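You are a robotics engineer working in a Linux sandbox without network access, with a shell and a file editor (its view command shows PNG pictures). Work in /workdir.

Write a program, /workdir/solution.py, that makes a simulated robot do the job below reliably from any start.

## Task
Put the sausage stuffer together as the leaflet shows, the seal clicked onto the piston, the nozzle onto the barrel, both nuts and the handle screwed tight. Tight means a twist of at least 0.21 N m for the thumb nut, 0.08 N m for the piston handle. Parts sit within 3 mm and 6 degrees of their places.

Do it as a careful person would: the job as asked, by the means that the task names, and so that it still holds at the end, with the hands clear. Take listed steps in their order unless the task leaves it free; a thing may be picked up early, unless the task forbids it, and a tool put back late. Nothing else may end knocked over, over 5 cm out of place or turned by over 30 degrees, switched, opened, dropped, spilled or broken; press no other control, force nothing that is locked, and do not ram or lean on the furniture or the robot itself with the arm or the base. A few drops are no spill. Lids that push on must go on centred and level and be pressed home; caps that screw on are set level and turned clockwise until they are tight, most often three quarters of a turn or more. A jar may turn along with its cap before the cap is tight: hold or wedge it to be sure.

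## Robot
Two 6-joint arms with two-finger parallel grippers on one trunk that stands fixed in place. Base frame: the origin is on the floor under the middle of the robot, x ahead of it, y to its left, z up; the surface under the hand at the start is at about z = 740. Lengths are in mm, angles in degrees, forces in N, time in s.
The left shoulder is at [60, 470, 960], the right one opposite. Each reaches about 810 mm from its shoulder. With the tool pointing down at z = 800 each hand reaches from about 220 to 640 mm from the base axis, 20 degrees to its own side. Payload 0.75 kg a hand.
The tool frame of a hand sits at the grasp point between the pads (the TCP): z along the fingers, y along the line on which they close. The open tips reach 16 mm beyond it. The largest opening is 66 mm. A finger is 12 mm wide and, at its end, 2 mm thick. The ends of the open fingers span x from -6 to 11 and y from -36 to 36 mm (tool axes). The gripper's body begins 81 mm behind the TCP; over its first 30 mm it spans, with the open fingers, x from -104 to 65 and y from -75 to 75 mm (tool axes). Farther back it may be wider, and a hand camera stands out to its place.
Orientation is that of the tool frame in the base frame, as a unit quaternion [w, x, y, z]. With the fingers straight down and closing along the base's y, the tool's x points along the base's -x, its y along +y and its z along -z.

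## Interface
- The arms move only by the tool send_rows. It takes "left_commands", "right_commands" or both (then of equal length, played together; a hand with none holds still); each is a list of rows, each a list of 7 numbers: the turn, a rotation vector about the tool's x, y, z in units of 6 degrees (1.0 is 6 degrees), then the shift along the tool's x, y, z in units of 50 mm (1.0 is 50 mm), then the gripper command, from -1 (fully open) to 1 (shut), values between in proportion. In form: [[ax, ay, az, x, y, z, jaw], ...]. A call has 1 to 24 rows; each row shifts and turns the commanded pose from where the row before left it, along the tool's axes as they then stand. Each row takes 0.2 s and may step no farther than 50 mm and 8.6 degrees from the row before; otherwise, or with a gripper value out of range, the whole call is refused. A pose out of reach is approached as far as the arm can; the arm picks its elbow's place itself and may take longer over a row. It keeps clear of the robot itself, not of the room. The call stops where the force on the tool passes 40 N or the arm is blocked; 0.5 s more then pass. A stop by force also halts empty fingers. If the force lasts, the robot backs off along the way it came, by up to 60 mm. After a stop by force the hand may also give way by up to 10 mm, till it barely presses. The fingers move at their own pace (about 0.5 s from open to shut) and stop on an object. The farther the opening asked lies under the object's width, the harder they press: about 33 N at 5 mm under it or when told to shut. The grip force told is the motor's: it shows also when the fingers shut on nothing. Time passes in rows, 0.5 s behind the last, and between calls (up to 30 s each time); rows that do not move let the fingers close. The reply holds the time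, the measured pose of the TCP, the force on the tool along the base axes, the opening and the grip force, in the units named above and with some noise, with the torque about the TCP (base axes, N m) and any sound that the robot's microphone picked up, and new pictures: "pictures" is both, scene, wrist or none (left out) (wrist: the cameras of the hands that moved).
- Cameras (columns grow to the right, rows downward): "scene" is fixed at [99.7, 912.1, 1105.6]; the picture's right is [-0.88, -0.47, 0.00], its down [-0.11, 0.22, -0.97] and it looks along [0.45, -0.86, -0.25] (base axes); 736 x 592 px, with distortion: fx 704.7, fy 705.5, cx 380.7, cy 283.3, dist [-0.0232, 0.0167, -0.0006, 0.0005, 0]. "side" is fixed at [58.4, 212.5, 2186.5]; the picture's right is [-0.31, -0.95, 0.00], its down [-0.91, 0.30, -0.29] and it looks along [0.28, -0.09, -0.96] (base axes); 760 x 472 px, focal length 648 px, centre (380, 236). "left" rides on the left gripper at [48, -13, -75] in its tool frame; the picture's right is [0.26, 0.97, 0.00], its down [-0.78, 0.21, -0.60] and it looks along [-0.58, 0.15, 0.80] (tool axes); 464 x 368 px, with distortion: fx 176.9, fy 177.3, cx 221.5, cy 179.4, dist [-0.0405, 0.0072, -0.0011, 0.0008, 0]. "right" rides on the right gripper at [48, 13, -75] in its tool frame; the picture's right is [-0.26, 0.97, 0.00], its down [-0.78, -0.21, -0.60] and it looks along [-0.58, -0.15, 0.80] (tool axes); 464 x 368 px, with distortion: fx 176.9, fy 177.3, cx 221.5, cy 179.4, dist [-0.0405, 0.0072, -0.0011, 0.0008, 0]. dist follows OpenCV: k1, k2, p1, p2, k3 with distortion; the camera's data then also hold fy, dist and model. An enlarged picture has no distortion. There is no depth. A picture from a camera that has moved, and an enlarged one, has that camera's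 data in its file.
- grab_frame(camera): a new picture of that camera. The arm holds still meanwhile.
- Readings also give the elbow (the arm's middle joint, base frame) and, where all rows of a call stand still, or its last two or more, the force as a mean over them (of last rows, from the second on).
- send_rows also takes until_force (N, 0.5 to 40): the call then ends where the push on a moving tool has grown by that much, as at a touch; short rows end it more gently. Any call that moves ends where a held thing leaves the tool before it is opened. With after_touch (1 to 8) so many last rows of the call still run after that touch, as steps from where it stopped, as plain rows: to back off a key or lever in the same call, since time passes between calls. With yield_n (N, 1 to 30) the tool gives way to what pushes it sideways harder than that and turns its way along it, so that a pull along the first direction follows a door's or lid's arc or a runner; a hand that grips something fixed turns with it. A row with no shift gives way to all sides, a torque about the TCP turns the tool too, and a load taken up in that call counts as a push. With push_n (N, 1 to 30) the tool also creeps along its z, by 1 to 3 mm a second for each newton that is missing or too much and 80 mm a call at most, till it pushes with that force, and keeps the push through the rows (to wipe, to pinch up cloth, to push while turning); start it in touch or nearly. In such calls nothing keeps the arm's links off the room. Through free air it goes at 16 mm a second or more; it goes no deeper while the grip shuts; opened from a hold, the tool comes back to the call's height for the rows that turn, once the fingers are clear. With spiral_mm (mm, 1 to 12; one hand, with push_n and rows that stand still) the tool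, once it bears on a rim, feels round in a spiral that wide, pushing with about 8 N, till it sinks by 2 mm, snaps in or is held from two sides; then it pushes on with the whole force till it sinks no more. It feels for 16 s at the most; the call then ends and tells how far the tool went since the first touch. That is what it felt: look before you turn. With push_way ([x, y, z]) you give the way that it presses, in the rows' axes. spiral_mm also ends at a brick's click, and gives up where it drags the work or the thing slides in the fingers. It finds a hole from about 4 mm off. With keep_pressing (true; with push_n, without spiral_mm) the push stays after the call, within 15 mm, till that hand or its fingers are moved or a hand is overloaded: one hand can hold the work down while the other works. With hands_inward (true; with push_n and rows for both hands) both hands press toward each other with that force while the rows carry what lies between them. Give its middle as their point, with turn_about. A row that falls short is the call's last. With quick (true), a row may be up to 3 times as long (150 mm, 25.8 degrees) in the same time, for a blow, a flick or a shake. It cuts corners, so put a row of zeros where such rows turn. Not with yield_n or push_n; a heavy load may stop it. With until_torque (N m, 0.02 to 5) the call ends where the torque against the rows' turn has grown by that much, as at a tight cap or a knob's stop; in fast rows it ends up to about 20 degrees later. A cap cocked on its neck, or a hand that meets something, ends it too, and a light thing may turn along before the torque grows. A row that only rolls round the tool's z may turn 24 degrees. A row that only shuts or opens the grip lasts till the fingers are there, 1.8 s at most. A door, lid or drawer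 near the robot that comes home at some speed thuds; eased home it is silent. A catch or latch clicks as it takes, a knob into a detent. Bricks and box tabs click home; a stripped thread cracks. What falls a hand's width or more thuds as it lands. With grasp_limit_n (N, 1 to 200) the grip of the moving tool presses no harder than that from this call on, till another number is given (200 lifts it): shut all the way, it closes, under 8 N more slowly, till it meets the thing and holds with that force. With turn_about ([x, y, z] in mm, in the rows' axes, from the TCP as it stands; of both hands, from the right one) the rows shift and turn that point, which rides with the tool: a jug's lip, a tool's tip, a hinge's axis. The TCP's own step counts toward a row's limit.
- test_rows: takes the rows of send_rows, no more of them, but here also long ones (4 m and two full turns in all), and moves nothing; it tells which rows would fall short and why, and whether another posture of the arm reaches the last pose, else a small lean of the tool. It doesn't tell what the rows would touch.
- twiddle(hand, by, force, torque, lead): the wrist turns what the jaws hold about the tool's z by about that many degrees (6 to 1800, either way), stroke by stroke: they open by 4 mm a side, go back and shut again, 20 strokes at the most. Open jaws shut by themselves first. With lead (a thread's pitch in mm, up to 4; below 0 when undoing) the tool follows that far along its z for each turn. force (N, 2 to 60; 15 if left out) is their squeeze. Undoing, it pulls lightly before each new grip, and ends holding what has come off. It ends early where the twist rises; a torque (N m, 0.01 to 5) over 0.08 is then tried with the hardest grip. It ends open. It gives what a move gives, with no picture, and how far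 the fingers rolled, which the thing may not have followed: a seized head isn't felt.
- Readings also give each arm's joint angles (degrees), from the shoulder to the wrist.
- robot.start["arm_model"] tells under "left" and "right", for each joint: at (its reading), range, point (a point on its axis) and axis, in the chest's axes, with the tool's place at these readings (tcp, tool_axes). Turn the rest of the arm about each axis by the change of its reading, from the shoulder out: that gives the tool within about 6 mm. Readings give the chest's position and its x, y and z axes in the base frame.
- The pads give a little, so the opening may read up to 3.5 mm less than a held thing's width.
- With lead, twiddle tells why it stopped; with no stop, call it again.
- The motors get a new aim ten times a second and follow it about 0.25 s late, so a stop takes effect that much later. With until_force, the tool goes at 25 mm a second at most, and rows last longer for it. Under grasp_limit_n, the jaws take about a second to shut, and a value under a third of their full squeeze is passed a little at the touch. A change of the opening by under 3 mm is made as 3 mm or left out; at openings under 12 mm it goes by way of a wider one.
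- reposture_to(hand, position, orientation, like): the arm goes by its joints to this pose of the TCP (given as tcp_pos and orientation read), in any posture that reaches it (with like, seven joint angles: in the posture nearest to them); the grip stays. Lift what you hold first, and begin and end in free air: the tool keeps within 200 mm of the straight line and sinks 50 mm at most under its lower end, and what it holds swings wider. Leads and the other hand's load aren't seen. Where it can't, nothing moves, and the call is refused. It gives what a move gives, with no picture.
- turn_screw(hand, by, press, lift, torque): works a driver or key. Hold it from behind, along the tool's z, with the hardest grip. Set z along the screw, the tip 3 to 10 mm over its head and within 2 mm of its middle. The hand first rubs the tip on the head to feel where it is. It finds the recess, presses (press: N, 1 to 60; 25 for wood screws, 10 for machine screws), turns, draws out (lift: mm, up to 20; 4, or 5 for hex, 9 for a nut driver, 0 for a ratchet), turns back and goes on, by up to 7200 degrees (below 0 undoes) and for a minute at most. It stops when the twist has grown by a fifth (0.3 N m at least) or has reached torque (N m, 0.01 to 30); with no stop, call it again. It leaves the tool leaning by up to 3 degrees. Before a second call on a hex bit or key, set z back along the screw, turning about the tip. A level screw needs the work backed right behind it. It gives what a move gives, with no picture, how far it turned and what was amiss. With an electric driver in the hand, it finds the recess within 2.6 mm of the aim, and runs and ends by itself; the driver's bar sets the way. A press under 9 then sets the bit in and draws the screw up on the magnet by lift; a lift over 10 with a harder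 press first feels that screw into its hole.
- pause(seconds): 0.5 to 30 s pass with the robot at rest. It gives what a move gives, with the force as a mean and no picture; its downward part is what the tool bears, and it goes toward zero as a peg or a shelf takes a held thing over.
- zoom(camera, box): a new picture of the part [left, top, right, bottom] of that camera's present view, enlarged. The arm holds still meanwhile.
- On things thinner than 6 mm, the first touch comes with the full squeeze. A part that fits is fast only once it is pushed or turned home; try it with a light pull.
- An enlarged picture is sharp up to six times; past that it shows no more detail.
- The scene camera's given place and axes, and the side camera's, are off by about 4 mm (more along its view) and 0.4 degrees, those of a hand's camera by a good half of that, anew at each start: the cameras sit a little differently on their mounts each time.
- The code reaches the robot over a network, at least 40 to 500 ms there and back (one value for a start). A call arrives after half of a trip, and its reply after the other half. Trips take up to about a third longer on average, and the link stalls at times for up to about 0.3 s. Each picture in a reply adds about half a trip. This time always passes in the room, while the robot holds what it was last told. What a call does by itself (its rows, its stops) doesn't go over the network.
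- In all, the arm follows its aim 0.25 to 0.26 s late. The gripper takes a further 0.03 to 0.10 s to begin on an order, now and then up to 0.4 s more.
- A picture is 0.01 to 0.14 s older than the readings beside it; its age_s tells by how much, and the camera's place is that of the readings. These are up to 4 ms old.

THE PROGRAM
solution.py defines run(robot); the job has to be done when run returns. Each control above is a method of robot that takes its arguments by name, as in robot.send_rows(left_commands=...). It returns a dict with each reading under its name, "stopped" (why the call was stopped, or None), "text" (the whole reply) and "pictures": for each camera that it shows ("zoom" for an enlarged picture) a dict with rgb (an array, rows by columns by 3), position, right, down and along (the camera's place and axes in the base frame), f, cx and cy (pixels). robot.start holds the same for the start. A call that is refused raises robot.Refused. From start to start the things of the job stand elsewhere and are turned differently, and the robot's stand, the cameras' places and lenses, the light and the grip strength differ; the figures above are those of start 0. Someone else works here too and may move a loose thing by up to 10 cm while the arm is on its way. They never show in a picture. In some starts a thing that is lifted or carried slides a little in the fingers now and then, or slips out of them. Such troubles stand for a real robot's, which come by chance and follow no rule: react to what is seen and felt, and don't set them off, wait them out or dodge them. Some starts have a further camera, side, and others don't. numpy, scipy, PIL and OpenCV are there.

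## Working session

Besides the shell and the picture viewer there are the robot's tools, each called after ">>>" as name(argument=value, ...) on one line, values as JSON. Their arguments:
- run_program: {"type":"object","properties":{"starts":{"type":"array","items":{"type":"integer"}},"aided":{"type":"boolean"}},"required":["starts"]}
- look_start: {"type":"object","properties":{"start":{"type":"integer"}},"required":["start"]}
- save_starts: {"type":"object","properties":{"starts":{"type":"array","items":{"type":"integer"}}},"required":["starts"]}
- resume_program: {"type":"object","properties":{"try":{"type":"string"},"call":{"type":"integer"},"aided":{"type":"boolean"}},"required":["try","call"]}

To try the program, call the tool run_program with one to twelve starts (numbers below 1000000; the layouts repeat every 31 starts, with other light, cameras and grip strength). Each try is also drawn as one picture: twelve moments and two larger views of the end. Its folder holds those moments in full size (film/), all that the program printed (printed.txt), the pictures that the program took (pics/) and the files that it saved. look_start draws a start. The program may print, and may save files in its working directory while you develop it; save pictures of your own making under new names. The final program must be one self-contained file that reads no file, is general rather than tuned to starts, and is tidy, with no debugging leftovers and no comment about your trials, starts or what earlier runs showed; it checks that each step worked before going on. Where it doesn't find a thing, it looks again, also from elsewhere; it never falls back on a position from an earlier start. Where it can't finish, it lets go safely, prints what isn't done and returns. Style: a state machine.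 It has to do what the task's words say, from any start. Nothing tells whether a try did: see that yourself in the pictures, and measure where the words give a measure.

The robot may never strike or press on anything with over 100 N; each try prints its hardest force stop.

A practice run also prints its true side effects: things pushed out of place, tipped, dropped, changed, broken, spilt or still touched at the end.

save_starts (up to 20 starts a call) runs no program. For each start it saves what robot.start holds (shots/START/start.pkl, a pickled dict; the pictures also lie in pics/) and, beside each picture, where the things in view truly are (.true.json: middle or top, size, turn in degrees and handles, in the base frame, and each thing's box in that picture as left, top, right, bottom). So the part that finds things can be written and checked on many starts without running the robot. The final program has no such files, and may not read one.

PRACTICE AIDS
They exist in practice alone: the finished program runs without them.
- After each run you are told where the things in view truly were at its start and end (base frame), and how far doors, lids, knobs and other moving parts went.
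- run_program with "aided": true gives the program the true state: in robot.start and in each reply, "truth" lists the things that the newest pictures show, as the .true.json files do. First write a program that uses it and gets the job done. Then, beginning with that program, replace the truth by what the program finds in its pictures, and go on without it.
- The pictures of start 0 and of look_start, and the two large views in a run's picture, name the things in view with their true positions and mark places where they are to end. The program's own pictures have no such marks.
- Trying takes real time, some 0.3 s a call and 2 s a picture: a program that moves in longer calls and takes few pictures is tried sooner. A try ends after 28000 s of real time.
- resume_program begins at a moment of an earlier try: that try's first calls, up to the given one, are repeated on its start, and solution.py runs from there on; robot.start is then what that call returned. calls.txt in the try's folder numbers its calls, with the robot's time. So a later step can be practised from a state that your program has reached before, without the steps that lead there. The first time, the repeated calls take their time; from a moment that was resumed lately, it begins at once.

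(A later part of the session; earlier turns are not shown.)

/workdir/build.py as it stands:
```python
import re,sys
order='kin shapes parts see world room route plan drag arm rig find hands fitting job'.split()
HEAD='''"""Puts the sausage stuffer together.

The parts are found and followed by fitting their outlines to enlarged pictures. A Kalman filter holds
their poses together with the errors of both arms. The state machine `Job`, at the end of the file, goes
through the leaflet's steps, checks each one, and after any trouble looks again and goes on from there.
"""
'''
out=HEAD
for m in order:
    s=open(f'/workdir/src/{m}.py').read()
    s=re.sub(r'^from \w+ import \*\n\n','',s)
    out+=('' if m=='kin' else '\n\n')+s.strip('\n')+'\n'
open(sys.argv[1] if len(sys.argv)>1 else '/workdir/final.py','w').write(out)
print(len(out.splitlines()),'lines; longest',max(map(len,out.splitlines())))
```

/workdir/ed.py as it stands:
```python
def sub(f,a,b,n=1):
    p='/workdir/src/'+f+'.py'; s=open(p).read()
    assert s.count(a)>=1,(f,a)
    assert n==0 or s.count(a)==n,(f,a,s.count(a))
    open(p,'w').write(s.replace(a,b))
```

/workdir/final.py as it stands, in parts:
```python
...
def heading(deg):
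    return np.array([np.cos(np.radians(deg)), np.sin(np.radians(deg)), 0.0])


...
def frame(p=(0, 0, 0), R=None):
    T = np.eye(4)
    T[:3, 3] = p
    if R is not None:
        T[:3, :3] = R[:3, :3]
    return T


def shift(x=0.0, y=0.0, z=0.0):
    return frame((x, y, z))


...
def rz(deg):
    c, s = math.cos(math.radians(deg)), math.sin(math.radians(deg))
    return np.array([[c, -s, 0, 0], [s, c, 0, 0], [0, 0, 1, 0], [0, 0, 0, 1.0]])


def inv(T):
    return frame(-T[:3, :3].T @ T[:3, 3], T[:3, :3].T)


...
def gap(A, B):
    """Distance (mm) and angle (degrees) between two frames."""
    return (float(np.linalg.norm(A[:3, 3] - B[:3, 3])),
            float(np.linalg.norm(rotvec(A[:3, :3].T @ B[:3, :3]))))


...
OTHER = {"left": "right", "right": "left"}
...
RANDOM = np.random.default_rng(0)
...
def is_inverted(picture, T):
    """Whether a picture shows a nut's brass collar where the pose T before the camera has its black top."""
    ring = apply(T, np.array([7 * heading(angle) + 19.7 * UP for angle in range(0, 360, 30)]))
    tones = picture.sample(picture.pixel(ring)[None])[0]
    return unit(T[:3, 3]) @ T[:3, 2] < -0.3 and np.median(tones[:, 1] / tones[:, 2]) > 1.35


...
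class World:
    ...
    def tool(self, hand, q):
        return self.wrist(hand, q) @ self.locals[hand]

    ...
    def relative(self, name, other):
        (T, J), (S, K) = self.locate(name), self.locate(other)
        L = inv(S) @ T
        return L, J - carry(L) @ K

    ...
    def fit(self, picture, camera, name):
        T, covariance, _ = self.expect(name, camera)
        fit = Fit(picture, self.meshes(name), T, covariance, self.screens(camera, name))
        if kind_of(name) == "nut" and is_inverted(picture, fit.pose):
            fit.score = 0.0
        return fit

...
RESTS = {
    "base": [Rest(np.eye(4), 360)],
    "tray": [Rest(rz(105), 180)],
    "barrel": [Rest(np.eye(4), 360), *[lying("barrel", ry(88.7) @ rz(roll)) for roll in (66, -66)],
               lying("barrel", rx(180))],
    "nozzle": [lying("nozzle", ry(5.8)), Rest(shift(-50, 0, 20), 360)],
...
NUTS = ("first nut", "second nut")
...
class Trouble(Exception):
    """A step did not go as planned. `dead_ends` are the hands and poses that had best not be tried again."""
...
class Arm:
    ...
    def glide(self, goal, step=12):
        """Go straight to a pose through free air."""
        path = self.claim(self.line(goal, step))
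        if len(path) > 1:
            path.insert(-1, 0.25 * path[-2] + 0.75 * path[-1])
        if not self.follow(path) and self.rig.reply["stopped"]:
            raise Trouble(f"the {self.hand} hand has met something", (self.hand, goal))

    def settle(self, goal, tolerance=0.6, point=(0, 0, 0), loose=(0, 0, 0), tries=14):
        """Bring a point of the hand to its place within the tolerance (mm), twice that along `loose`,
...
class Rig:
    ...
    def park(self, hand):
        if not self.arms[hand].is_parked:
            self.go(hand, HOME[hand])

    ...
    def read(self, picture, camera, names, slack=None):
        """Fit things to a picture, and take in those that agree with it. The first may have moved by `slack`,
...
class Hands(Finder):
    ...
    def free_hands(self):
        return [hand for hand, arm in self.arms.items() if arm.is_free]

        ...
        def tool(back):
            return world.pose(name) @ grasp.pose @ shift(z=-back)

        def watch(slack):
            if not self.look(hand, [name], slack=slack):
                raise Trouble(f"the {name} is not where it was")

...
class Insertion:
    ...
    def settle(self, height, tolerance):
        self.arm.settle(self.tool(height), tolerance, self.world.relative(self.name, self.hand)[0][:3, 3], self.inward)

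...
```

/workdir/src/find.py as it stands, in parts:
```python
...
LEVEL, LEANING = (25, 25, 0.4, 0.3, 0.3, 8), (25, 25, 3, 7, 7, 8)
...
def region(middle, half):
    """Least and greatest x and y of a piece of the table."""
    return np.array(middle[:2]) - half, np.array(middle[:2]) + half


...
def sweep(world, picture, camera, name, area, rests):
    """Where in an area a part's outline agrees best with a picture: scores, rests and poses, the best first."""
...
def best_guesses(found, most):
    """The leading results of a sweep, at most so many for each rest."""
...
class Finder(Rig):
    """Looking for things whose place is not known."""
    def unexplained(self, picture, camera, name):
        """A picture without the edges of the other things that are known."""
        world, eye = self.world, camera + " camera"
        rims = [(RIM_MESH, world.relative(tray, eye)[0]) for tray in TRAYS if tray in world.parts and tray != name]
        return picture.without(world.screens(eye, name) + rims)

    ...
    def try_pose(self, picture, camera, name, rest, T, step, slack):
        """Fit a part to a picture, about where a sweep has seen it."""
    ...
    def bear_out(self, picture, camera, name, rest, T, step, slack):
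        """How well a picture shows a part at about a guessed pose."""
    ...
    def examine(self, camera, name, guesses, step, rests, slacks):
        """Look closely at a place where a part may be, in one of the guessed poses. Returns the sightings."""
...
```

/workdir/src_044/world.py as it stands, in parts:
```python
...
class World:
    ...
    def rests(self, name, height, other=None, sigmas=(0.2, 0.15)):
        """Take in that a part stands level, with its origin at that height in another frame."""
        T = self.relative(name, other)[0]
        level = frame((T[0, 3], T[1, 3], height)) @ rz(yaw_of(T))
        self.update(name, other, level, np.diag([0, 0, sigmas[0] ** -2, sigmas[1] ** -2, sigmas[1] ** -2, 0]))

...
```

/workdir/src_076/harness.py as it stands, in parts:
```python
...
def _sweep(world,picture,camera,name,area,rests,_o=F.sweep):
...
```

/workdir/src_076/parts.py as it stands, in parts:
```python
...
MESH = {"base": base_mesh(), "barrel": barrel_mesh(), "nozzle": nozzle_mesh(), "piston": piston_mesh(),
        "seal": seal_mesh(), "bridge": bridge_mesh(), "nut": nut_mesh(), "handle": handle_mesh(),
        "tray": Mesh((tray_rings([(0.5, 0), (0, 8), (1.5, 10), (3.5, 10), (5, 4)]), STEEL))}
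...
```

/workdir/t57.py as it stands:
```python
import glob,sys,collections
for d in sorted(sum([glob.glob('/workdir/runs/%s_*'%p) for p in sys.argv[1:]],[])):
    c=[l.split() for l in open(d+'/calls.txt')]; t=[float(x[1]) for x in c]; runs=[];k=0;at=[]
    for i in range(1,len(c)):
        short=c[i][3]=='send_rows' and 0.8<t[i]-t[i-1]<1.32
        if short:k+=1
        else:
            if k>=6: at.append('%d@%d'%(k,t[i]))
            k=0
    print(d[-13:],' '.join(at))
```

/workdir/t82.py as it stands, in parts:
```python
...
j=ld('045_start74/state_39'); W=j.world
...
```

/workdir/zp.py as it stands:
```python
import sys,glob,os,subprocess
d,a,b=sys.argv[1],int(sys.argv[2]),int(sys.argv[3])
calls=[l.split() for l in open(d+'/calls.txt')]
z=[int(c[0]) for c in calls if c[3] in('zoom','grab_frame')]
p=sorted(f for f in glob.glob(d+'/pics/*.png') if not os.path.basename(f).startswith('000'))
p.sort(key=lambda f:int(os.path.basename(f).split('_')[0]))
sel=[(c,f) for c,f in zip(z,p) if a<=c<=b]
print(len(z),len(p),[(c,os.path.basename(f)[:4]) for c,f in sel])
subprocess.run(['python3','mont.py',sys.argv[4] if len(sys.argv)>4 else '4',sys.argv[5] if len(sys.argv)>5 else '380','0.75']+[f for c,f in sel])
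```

View /workdir/v/a.png

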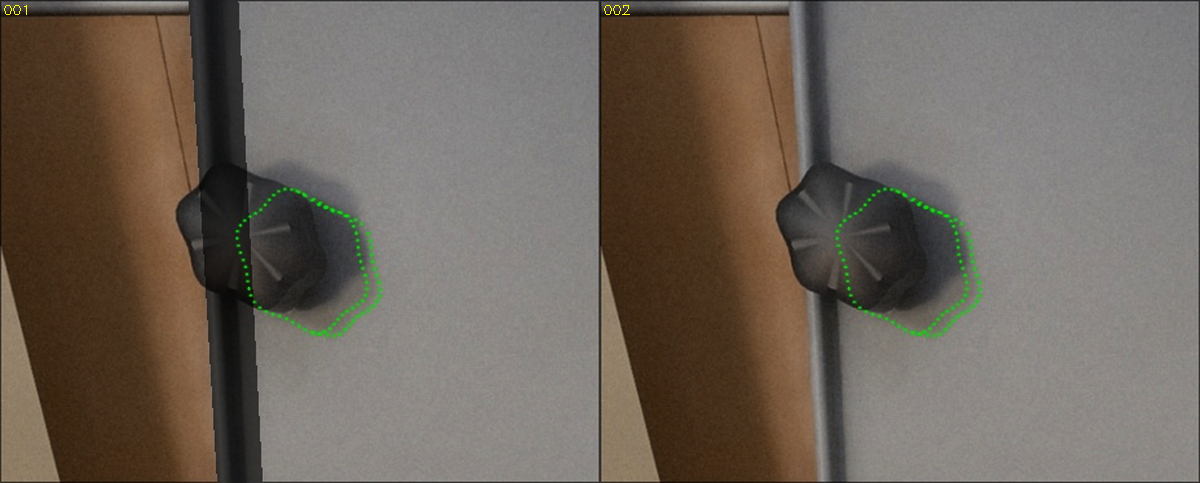

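```bash
cd /workdir && python3 - <<'EOF'
from ed import sub
sub('find','''def sweep(world, picture, camera, name, area, rests):
    """Where in an area a part's outline agrees best with a picture: scores, rests and poses, the best first."""
''','''def sweep(world, picture, camera, name, area, rests, fineness=9):
    """Where in an area a part's outline agrees best with a picture: scores, rests and poses, the best first.
    The picture is blurred by the part's radius over `fineness`."""
''')
sub('find','radius * scale / 9), 1, 3)','radius * scale / fineness), 1, 3)')
sub('harness','''def _sweep(world,picture,camera,name,area,rests,_o=F.sweep):
    t=time.time(); found,step=_o(world,picture,camera,name,area,rests)''','''def _sweep(world,picture,camera,name,area,rests,*a,_o=F.sweep):
    t=time.time(); found,step=_o(world,picture,camera,name,area,rests,*a)''')
EOF
cat > t83.py <<'EOF'
exec(open('/workdir/t82.py').read().split("for k in range(10)")[0])
STATE['n']=0
for pic in (j.unexplained(p,'left','first nut'),p):
  for c in ((262,477),(266,473),(265,478)):
    t=time.time();found,step=F.sweep(W,pic,'left','first nut',region(c,16),RESTS['nut'][:1],25)
    print(step,[(round(float(s),2),fmt(T)) for s,r,T in found],time.time()-t)
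EOF
python3 t83.py
```

```text
['base', 'left tray', 'barrel', 'nozzle', 'first nut', 'right tray', 'piston', 'bridge', 'seal', 'handle', 'second nut']
(386.1 434.2 1133.9 | yaw -1.2 tilt 157.3) (384.0 432.4 1129.3 | yaw 0.4 tilt 157.5)
[252.67 478.6  754.  ]
1.1577236456630413 [(0.64, '(266.0 473.0 744.0 | yaw 39.4 tilt 0.0)'), (0.57, '(264.9 474.1 744.0 | yaw -13.1 tilt 0.0)')] 0.04264640808105469
1.1533390778405308 [(0.63, '(265.4 473.6 744.0 | yaw 39.4 tilt 0.0)'), (0.57, '(264.3 474.7 744.0 | yaw -13.1 tilt 0.0)')] 0.025669097900390625
1.1555424128696816 [(0.63, '(264.4 474.0 744.0 | yaw 39.4 tilt 0.0)'), (0.56, '(265.6 474.0 744.0 | yaw -13.1 tilt 0.0)')] 0.025859355926513672
1.1577236456630413 [(0.67, '(253.4 478.7 744.0 | yaw 39.4 tilt 0.0)'), (0.58, '(264.9 474.1 744.0 | yaw -13.1 tilt 0.0)')] 0.026706933975219727
1.1533390778405308 [(0.71, '(254.0 478.1 744.0 | yaw 35.6 tilt 0.0)'), (0.57, '(264.3 474.7 744.0 | yaw -13.1 tilt 0.0)')] 0.0195159912109375
1.1555424128696816 [(0.64, '(254.1 478.6 744.0 | yaw 35.6 tilt 0.0)'), (0.58, '(265.6 474.0 744.0 | yaw -13.1 tilt 0.0)')] 0.02042365074157715
```

```bash
cd /workdir && cp src_076/find.py src/find.py && python3 - <<'EOF'
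from ed import sub
sub('find','''            sure = not is_inverted(picture, fit.pose)
''','''            others = [world.relative(nut, eye)[0] for nut in NUTS if nut != name and nut in world.parts]
            sure = not is_inverted(picture, fit.pose) and all(gap(fit.pose, other)[0] > 22 for other in others)
''')
sub('find','''        if kind == "tray":
            guesses = guesses + [(rest, frame(step * heading(angle)) @ T) for angle in range(0, 360, 90)]
''','''        if kind in ("tray", "nut"):
            # A sweep may have settled on the shadow of a rim or a nut.
            off = step if kind == "tray" else 10
            guesses = guesses + [(rest, frame(off * heading(angle)) @ T) for angle in range(0, 360, 60)]
''')
EOF
cat > t83.py <<'EOF'
exec(open('/workdir/t82.py').read().split("for k in range(10)")[0])
j.zoom=lambda c,b=None:p
F.Finder.try_pose=F.Finder.try_pose.__defaults__[0]
for k in range(12):
    T=shift(265+RANDOM.normal(0,2),474+RANDOM.normal(0,2),744)@rz(RANDOM.uniform(0,60)); t=time.time()
    ss=j.examine('left','first nut',[(RESTS['nut'][0],T)],6,RESTS['nut'][:1],[LEVEL,LEANING])
    print([(bool(s.sure),round(s.fit.score,2)) for s in ss],'%.1fs'%(time.time()-t))
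EOF
python3 t83.py | tail -12; grep -c . runs/076_start4005/calls.txt; python3 zp.py runs/076_start4005 440 560 6 240
```

```text
[] 0.5s
[] 0.4s
[] 0.4s
[(True, 0.85), (True, 0.86)] 0.4s
[(True, 0.87), (True, 0.87)] 0.4s
[] 0.4s
[] 0.4s
[] 0.4s
[] 0.4s
[(True, 0.85)] 0.4s
[] 0.4s
[(True, 0.87)] 0.4s
826
221 221 [(441, '489_'), (443, '491_'), (445, '493_'), (446, '494_'), (447, '495_'), (449, '497_'), (451, '500_'), (467, '516_'), (492, '542_'), (494, '544_'), (495, '545_'), (496, '546_'), (499, '549_'), (501, '551_'), (517, '568_'), (542, '593_'), (543, '594_'), (544, '595_'), (546, '597_'), (548, '599_'), (550, '601_'), (557, '609_'), (560, '612_')]
```

View /workdir/v/a.png

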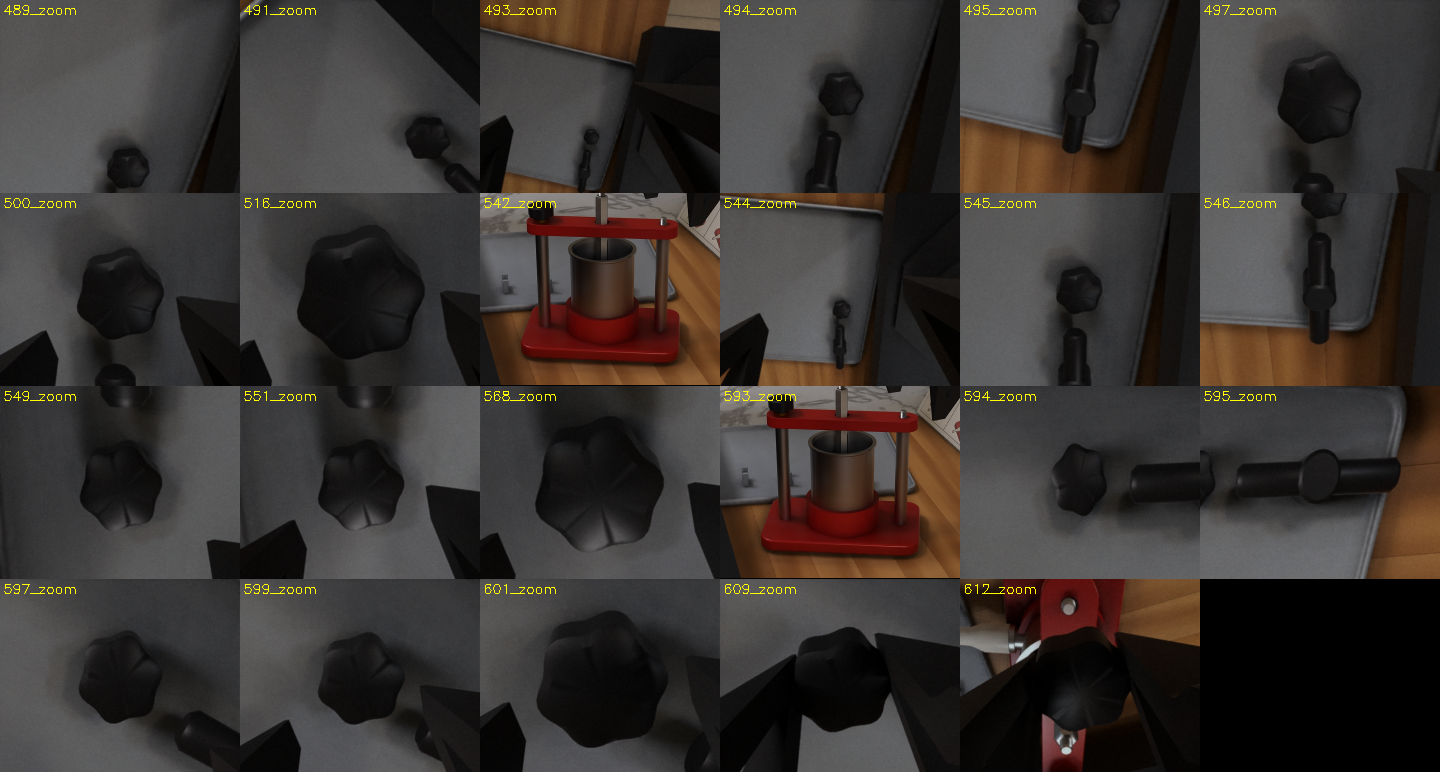

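```bash
cd /workdir && python3 - <<'EOF'
from ed import sub
sub('find','''        if kind in ("tray", "nut"):
            # A sweep may have settled on the shadow of a rim or a nut.
            off = step if kind == "tray" else 10
            guesses = guesses + [(rest, frame(off * heading(angle)) @ T) for angle in range(0, 360, 60)]
        sightings = [self.bear_out(picture, camera, name, *guess, step, slack) for guess in guesses for slack in slacks]
''','''        if kind == "tray":
            guesses = guesses + [(rest, frame(step * heading(angle)) @ T) for angle in range(0, 360, 90)]
        guesses = [(*guess, step) for guess in guesses]
        if kind == "nut":
            # In a blurred picture a nut's shadow can pass for the nut.
            found, step = sweep(world, picture, camera, name, near, rests[:1], 28)
            guesses += [(*guess, 3 * step) for guess in best_guesses(found, 1)]
        sightings = [self.bear_out(picture, camera, name, *guess, slack) for guess in guesses for slack in slacks]
''')
sub('find','''        if len(rests) > 1:
            near = region((T @ inv(rest.pose))[:3, 3], 10 + MESH[kind].radius / 3)
''','''        near = region((T @ inv(rest.pose))[:3, 3], 10 + MESH[kind].radius / 3)
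        if len(rests) > 1:
''')
sub('find','''def sweep(world, picture, camera, name, area, rests):
    """Where in an area a part's outline agrees best with a picture: scores, rests and poses, the best first."""
''','''def sweep(world, picture, camera, name, area, rests, fineness=9):
    """Where in an area a part's outline agrees best with a picture: scores, rests and poses, the best first.
    The picture is blurred by about the part's radius over `fineness`."""
''')
sub('find','radius * scale / 9), 1, 3)','radius * scale / fineness), fineness < 10, 3)')
EOF
python3 t83.py | tail -12; python3 -c "
import sys; sys.path.insert(0,'src')
from parts import *
print(MESH['nut'].radius)"
```

```text
[(True, 0.88), (True, 0.86)] 0.4s
[(True, 0.86), (True, 0.87)] 0.3s
[(True, 0.84), (True, 0.86)] 0.2s
[(True, 0.85), (True, 0.87)] 0.2s
[(True, 0.87), (True, 0.86)] 0.2s
[(True, 0.88), (True, 0.87)] 0.2s
[(True, 0.85), (True, 0.87)] 0.2s
[] 0.2s
[(True, 0.87), (True, 0.86)] 0.3s
[(True, 0.85), (True, 0.86)] 0.2s
[(True, 0.85), (True, 0.86)] 0.2s
[(True, 0.87), (True, 0.86)] 0.2s
17.95612708798865
```

```bash
cd /workdir && python3 - <<'EOF'
from ed import sub
sub('find','''def sweep(world, picture, camera, name, area, rests, fineness=9):
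    """Where in an area a part's outline agrees best with a picture: scores, rests and poses, the best first.
    The picture is blurred by about the part's radius over `fineness`."""
''','''def sweep(world, picture, camera, name, area, rests, sharp=False):
    """Where in an area a part's outline agrees best with a picture, which is blurred less if `sharp`:
    scores, rests and poses, the best first."""
''')
sub('find','''    level = int(np.clip(np.log2(radius * scale / fineness), fineness < 10, 3))
''','''    fineness, least = (3, 0) if sharp else (1, 1)
    level = int(np.clip(np.log2(radius * scale / (9 * fineness)), least, 3))
''')
sub('find','int(radius / step / 2) + 1','int(radius / step / (2 * fineness)) + 1')
sub('find','near, rests[:1], 28)','near, rests[:1], sharp=True)')
sub('harness','''rests,*a,_o=F.sweep):
    t=time.time(); found,step=_o(world,picture,camera,name,area,rests,*a)''','''rests,_o=F.sweep,**k):
    t=time.time(); found,step=_o(world,picture,camera,name,area,rests,**k)''')
sub('hands','''        arm.glide(tool(28))
        arm.settle(tool(28), 1.5)
        watch(None)
        arm.glide(tool(0), 7)
        arm.settle(tool(0), 0.8)
''','''        close_in(28, 12, 1.5)
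        watch(None)
        close_in(0, 7, 0.8)
''')
sub('hands','''        if OTHER[hand] in self.free_hands():
            self.park(OTHER[hand])
        self.go_near''','''        def close_in(back, step, tolerance):
            arm.glide(tool(back), step)
            arm.settle(tool(back), tolerance)
            if gap(arm.pose, tool(back))[0] > 6:
                raise Trouble(f"the {hand} hand doesn't get to the {name}", (hand, tool(0)))

        if OTHER[hand] in self.free_hands():
            self.park(OTHER[hand])
        self.go_near''')
EOF
python3 t83.py | tail -12;  awk '$1>=449 && $1<=492 {printf "%s:%s ", $1, $2}' runs/076_start4005/calls.txt; python3 t57.py 076; for f in 500 516 551 568 599 601; do cat runs/076_start4005/pics/${f}_zoom.json | cut -c1-140; echo; done
```

```text
[(True, 0.84), (True, 0.86)] 0.3s
[(True, 0.85), (True, 0.86)] 0.2s
[(True, 0.87), (True, 0.87)] 0.2s
[(True, 0.87), (True, 0.86)] 0.2s
[(True, 0.87), (True, 0.86)] 0.2s
[(True, 0.87), (True, 0.86)] 0.2s
[(True, 0.87), (True, 0.87)] 0.2s
[(True, 0.87), (True, 0.86)] 0.2s
[(True, 0.85), (True, 0.87)] 0.2s
[(True, 0.84), (True, 0.86)] 0.2s
[(True, 0.84), (True, 0.86)] 0.2s
[(True, 0.85), (True, 0.86)] 0.2s
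449:726.1 450:728.9 451:729.1 452:730.3 453:731.2 454:732.1 455:733.1 456:734.0 457:734.9 458:735.9 459:736.8 460:737.7 461:738.7 462:739.6 463:740.5 464:741.5 465:742.4 466:743.3 467:743.5 468:744.6 469:745.5 470:746.5 471:747.4 472:748.3 473:749.3 474:750.2 475:751.1 476:752.1 477:753.0 478:754.0 479:754.9 480:755.9 481:756.8 482:757.7 483:758.9 484:759.8 485:760.9 486:762.2 487:763.6 488:765.7 489:766.7 490:770.4 491:771.6 492:771.8 076_start4001 6@98 6@135 6@305 7@475 8@702 7@1082 6@1130
076_start4002 6@815 6@1042
076_start4003 7@154 7@255 8@283 6@418 8@579 6@1006 6@1195
076_start4004 8@253 6@409 6@776 6@901 8@1127
076_start4005 10@105 6@545 11@677 15@743 19@763 15@806 18@825 7@1004 6@1030 8@1235
076_start4006 7@150 7@209 8@431 6@489 11@948 6@1224
076_start4007 14@376 12@435
076_start4008 9@328 12@760 8@947 6@1154
076_start4009 6@150 11@489 13@505 6@871
076_start4010 6@241 9@396 10@683 6@851 8@1098
076_start4011 
076_start4012 7@121 7@141 6@245
{"position": [236.8, -465.2, 882.3], "right": [-0.9993, 0.0093, 0.0377], "down": [0.0294, 0.8162, 0.577], "along": [-0.0254, 0.5776, -0.8159

{"position": [236.8, -465.3, 878.5], "right": [-0.9993, 0.0108, 0.0377], "down": [0.0305, 0.8157, 0.5776], "along": [-0.0245, 0.5784, -0.815

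{"position": [238.7, -367.1, 880.9], "right": [0.9991, -0.0142, -0.0408], "down": [0.014, -0.7885, 0.615], "along": [-0.0409, -0.615, -0.787

{"position": [237.6, -367.7, 877.9], "right": [0.999, -0.015, -0.0424], "down": [0.0143, -0.7883, 0.6151], "along": [-0.0426, -0.6151, -0.78

{"position": [195.8, -440.6, 885.7], "right": [-0.4921, 0.8705, 0.0007], "down": [0.7244, 0.4091, 0.5548], "along": [0.4827, 0.2735, -0.832]

{"position": [194.1, -439.7, 866.3], "right": [-0.4818, 0.8762, 0.0066], "down": [0.7317, 0.3981, 0.5533], "along": [0.4824, 0.2713, -0.8329
```

```bash
cd /workdir && python3 build.py final.py; python3 unused.py; python3 build.py solution.py && cp solution.py final_077.py && cp -r src src_077
```

```text
3161 lines; longest 120
unused []
twice []
long []
methods []
attrs set()
funcs ['run']
never set run state
3161 lines; longest 120
```

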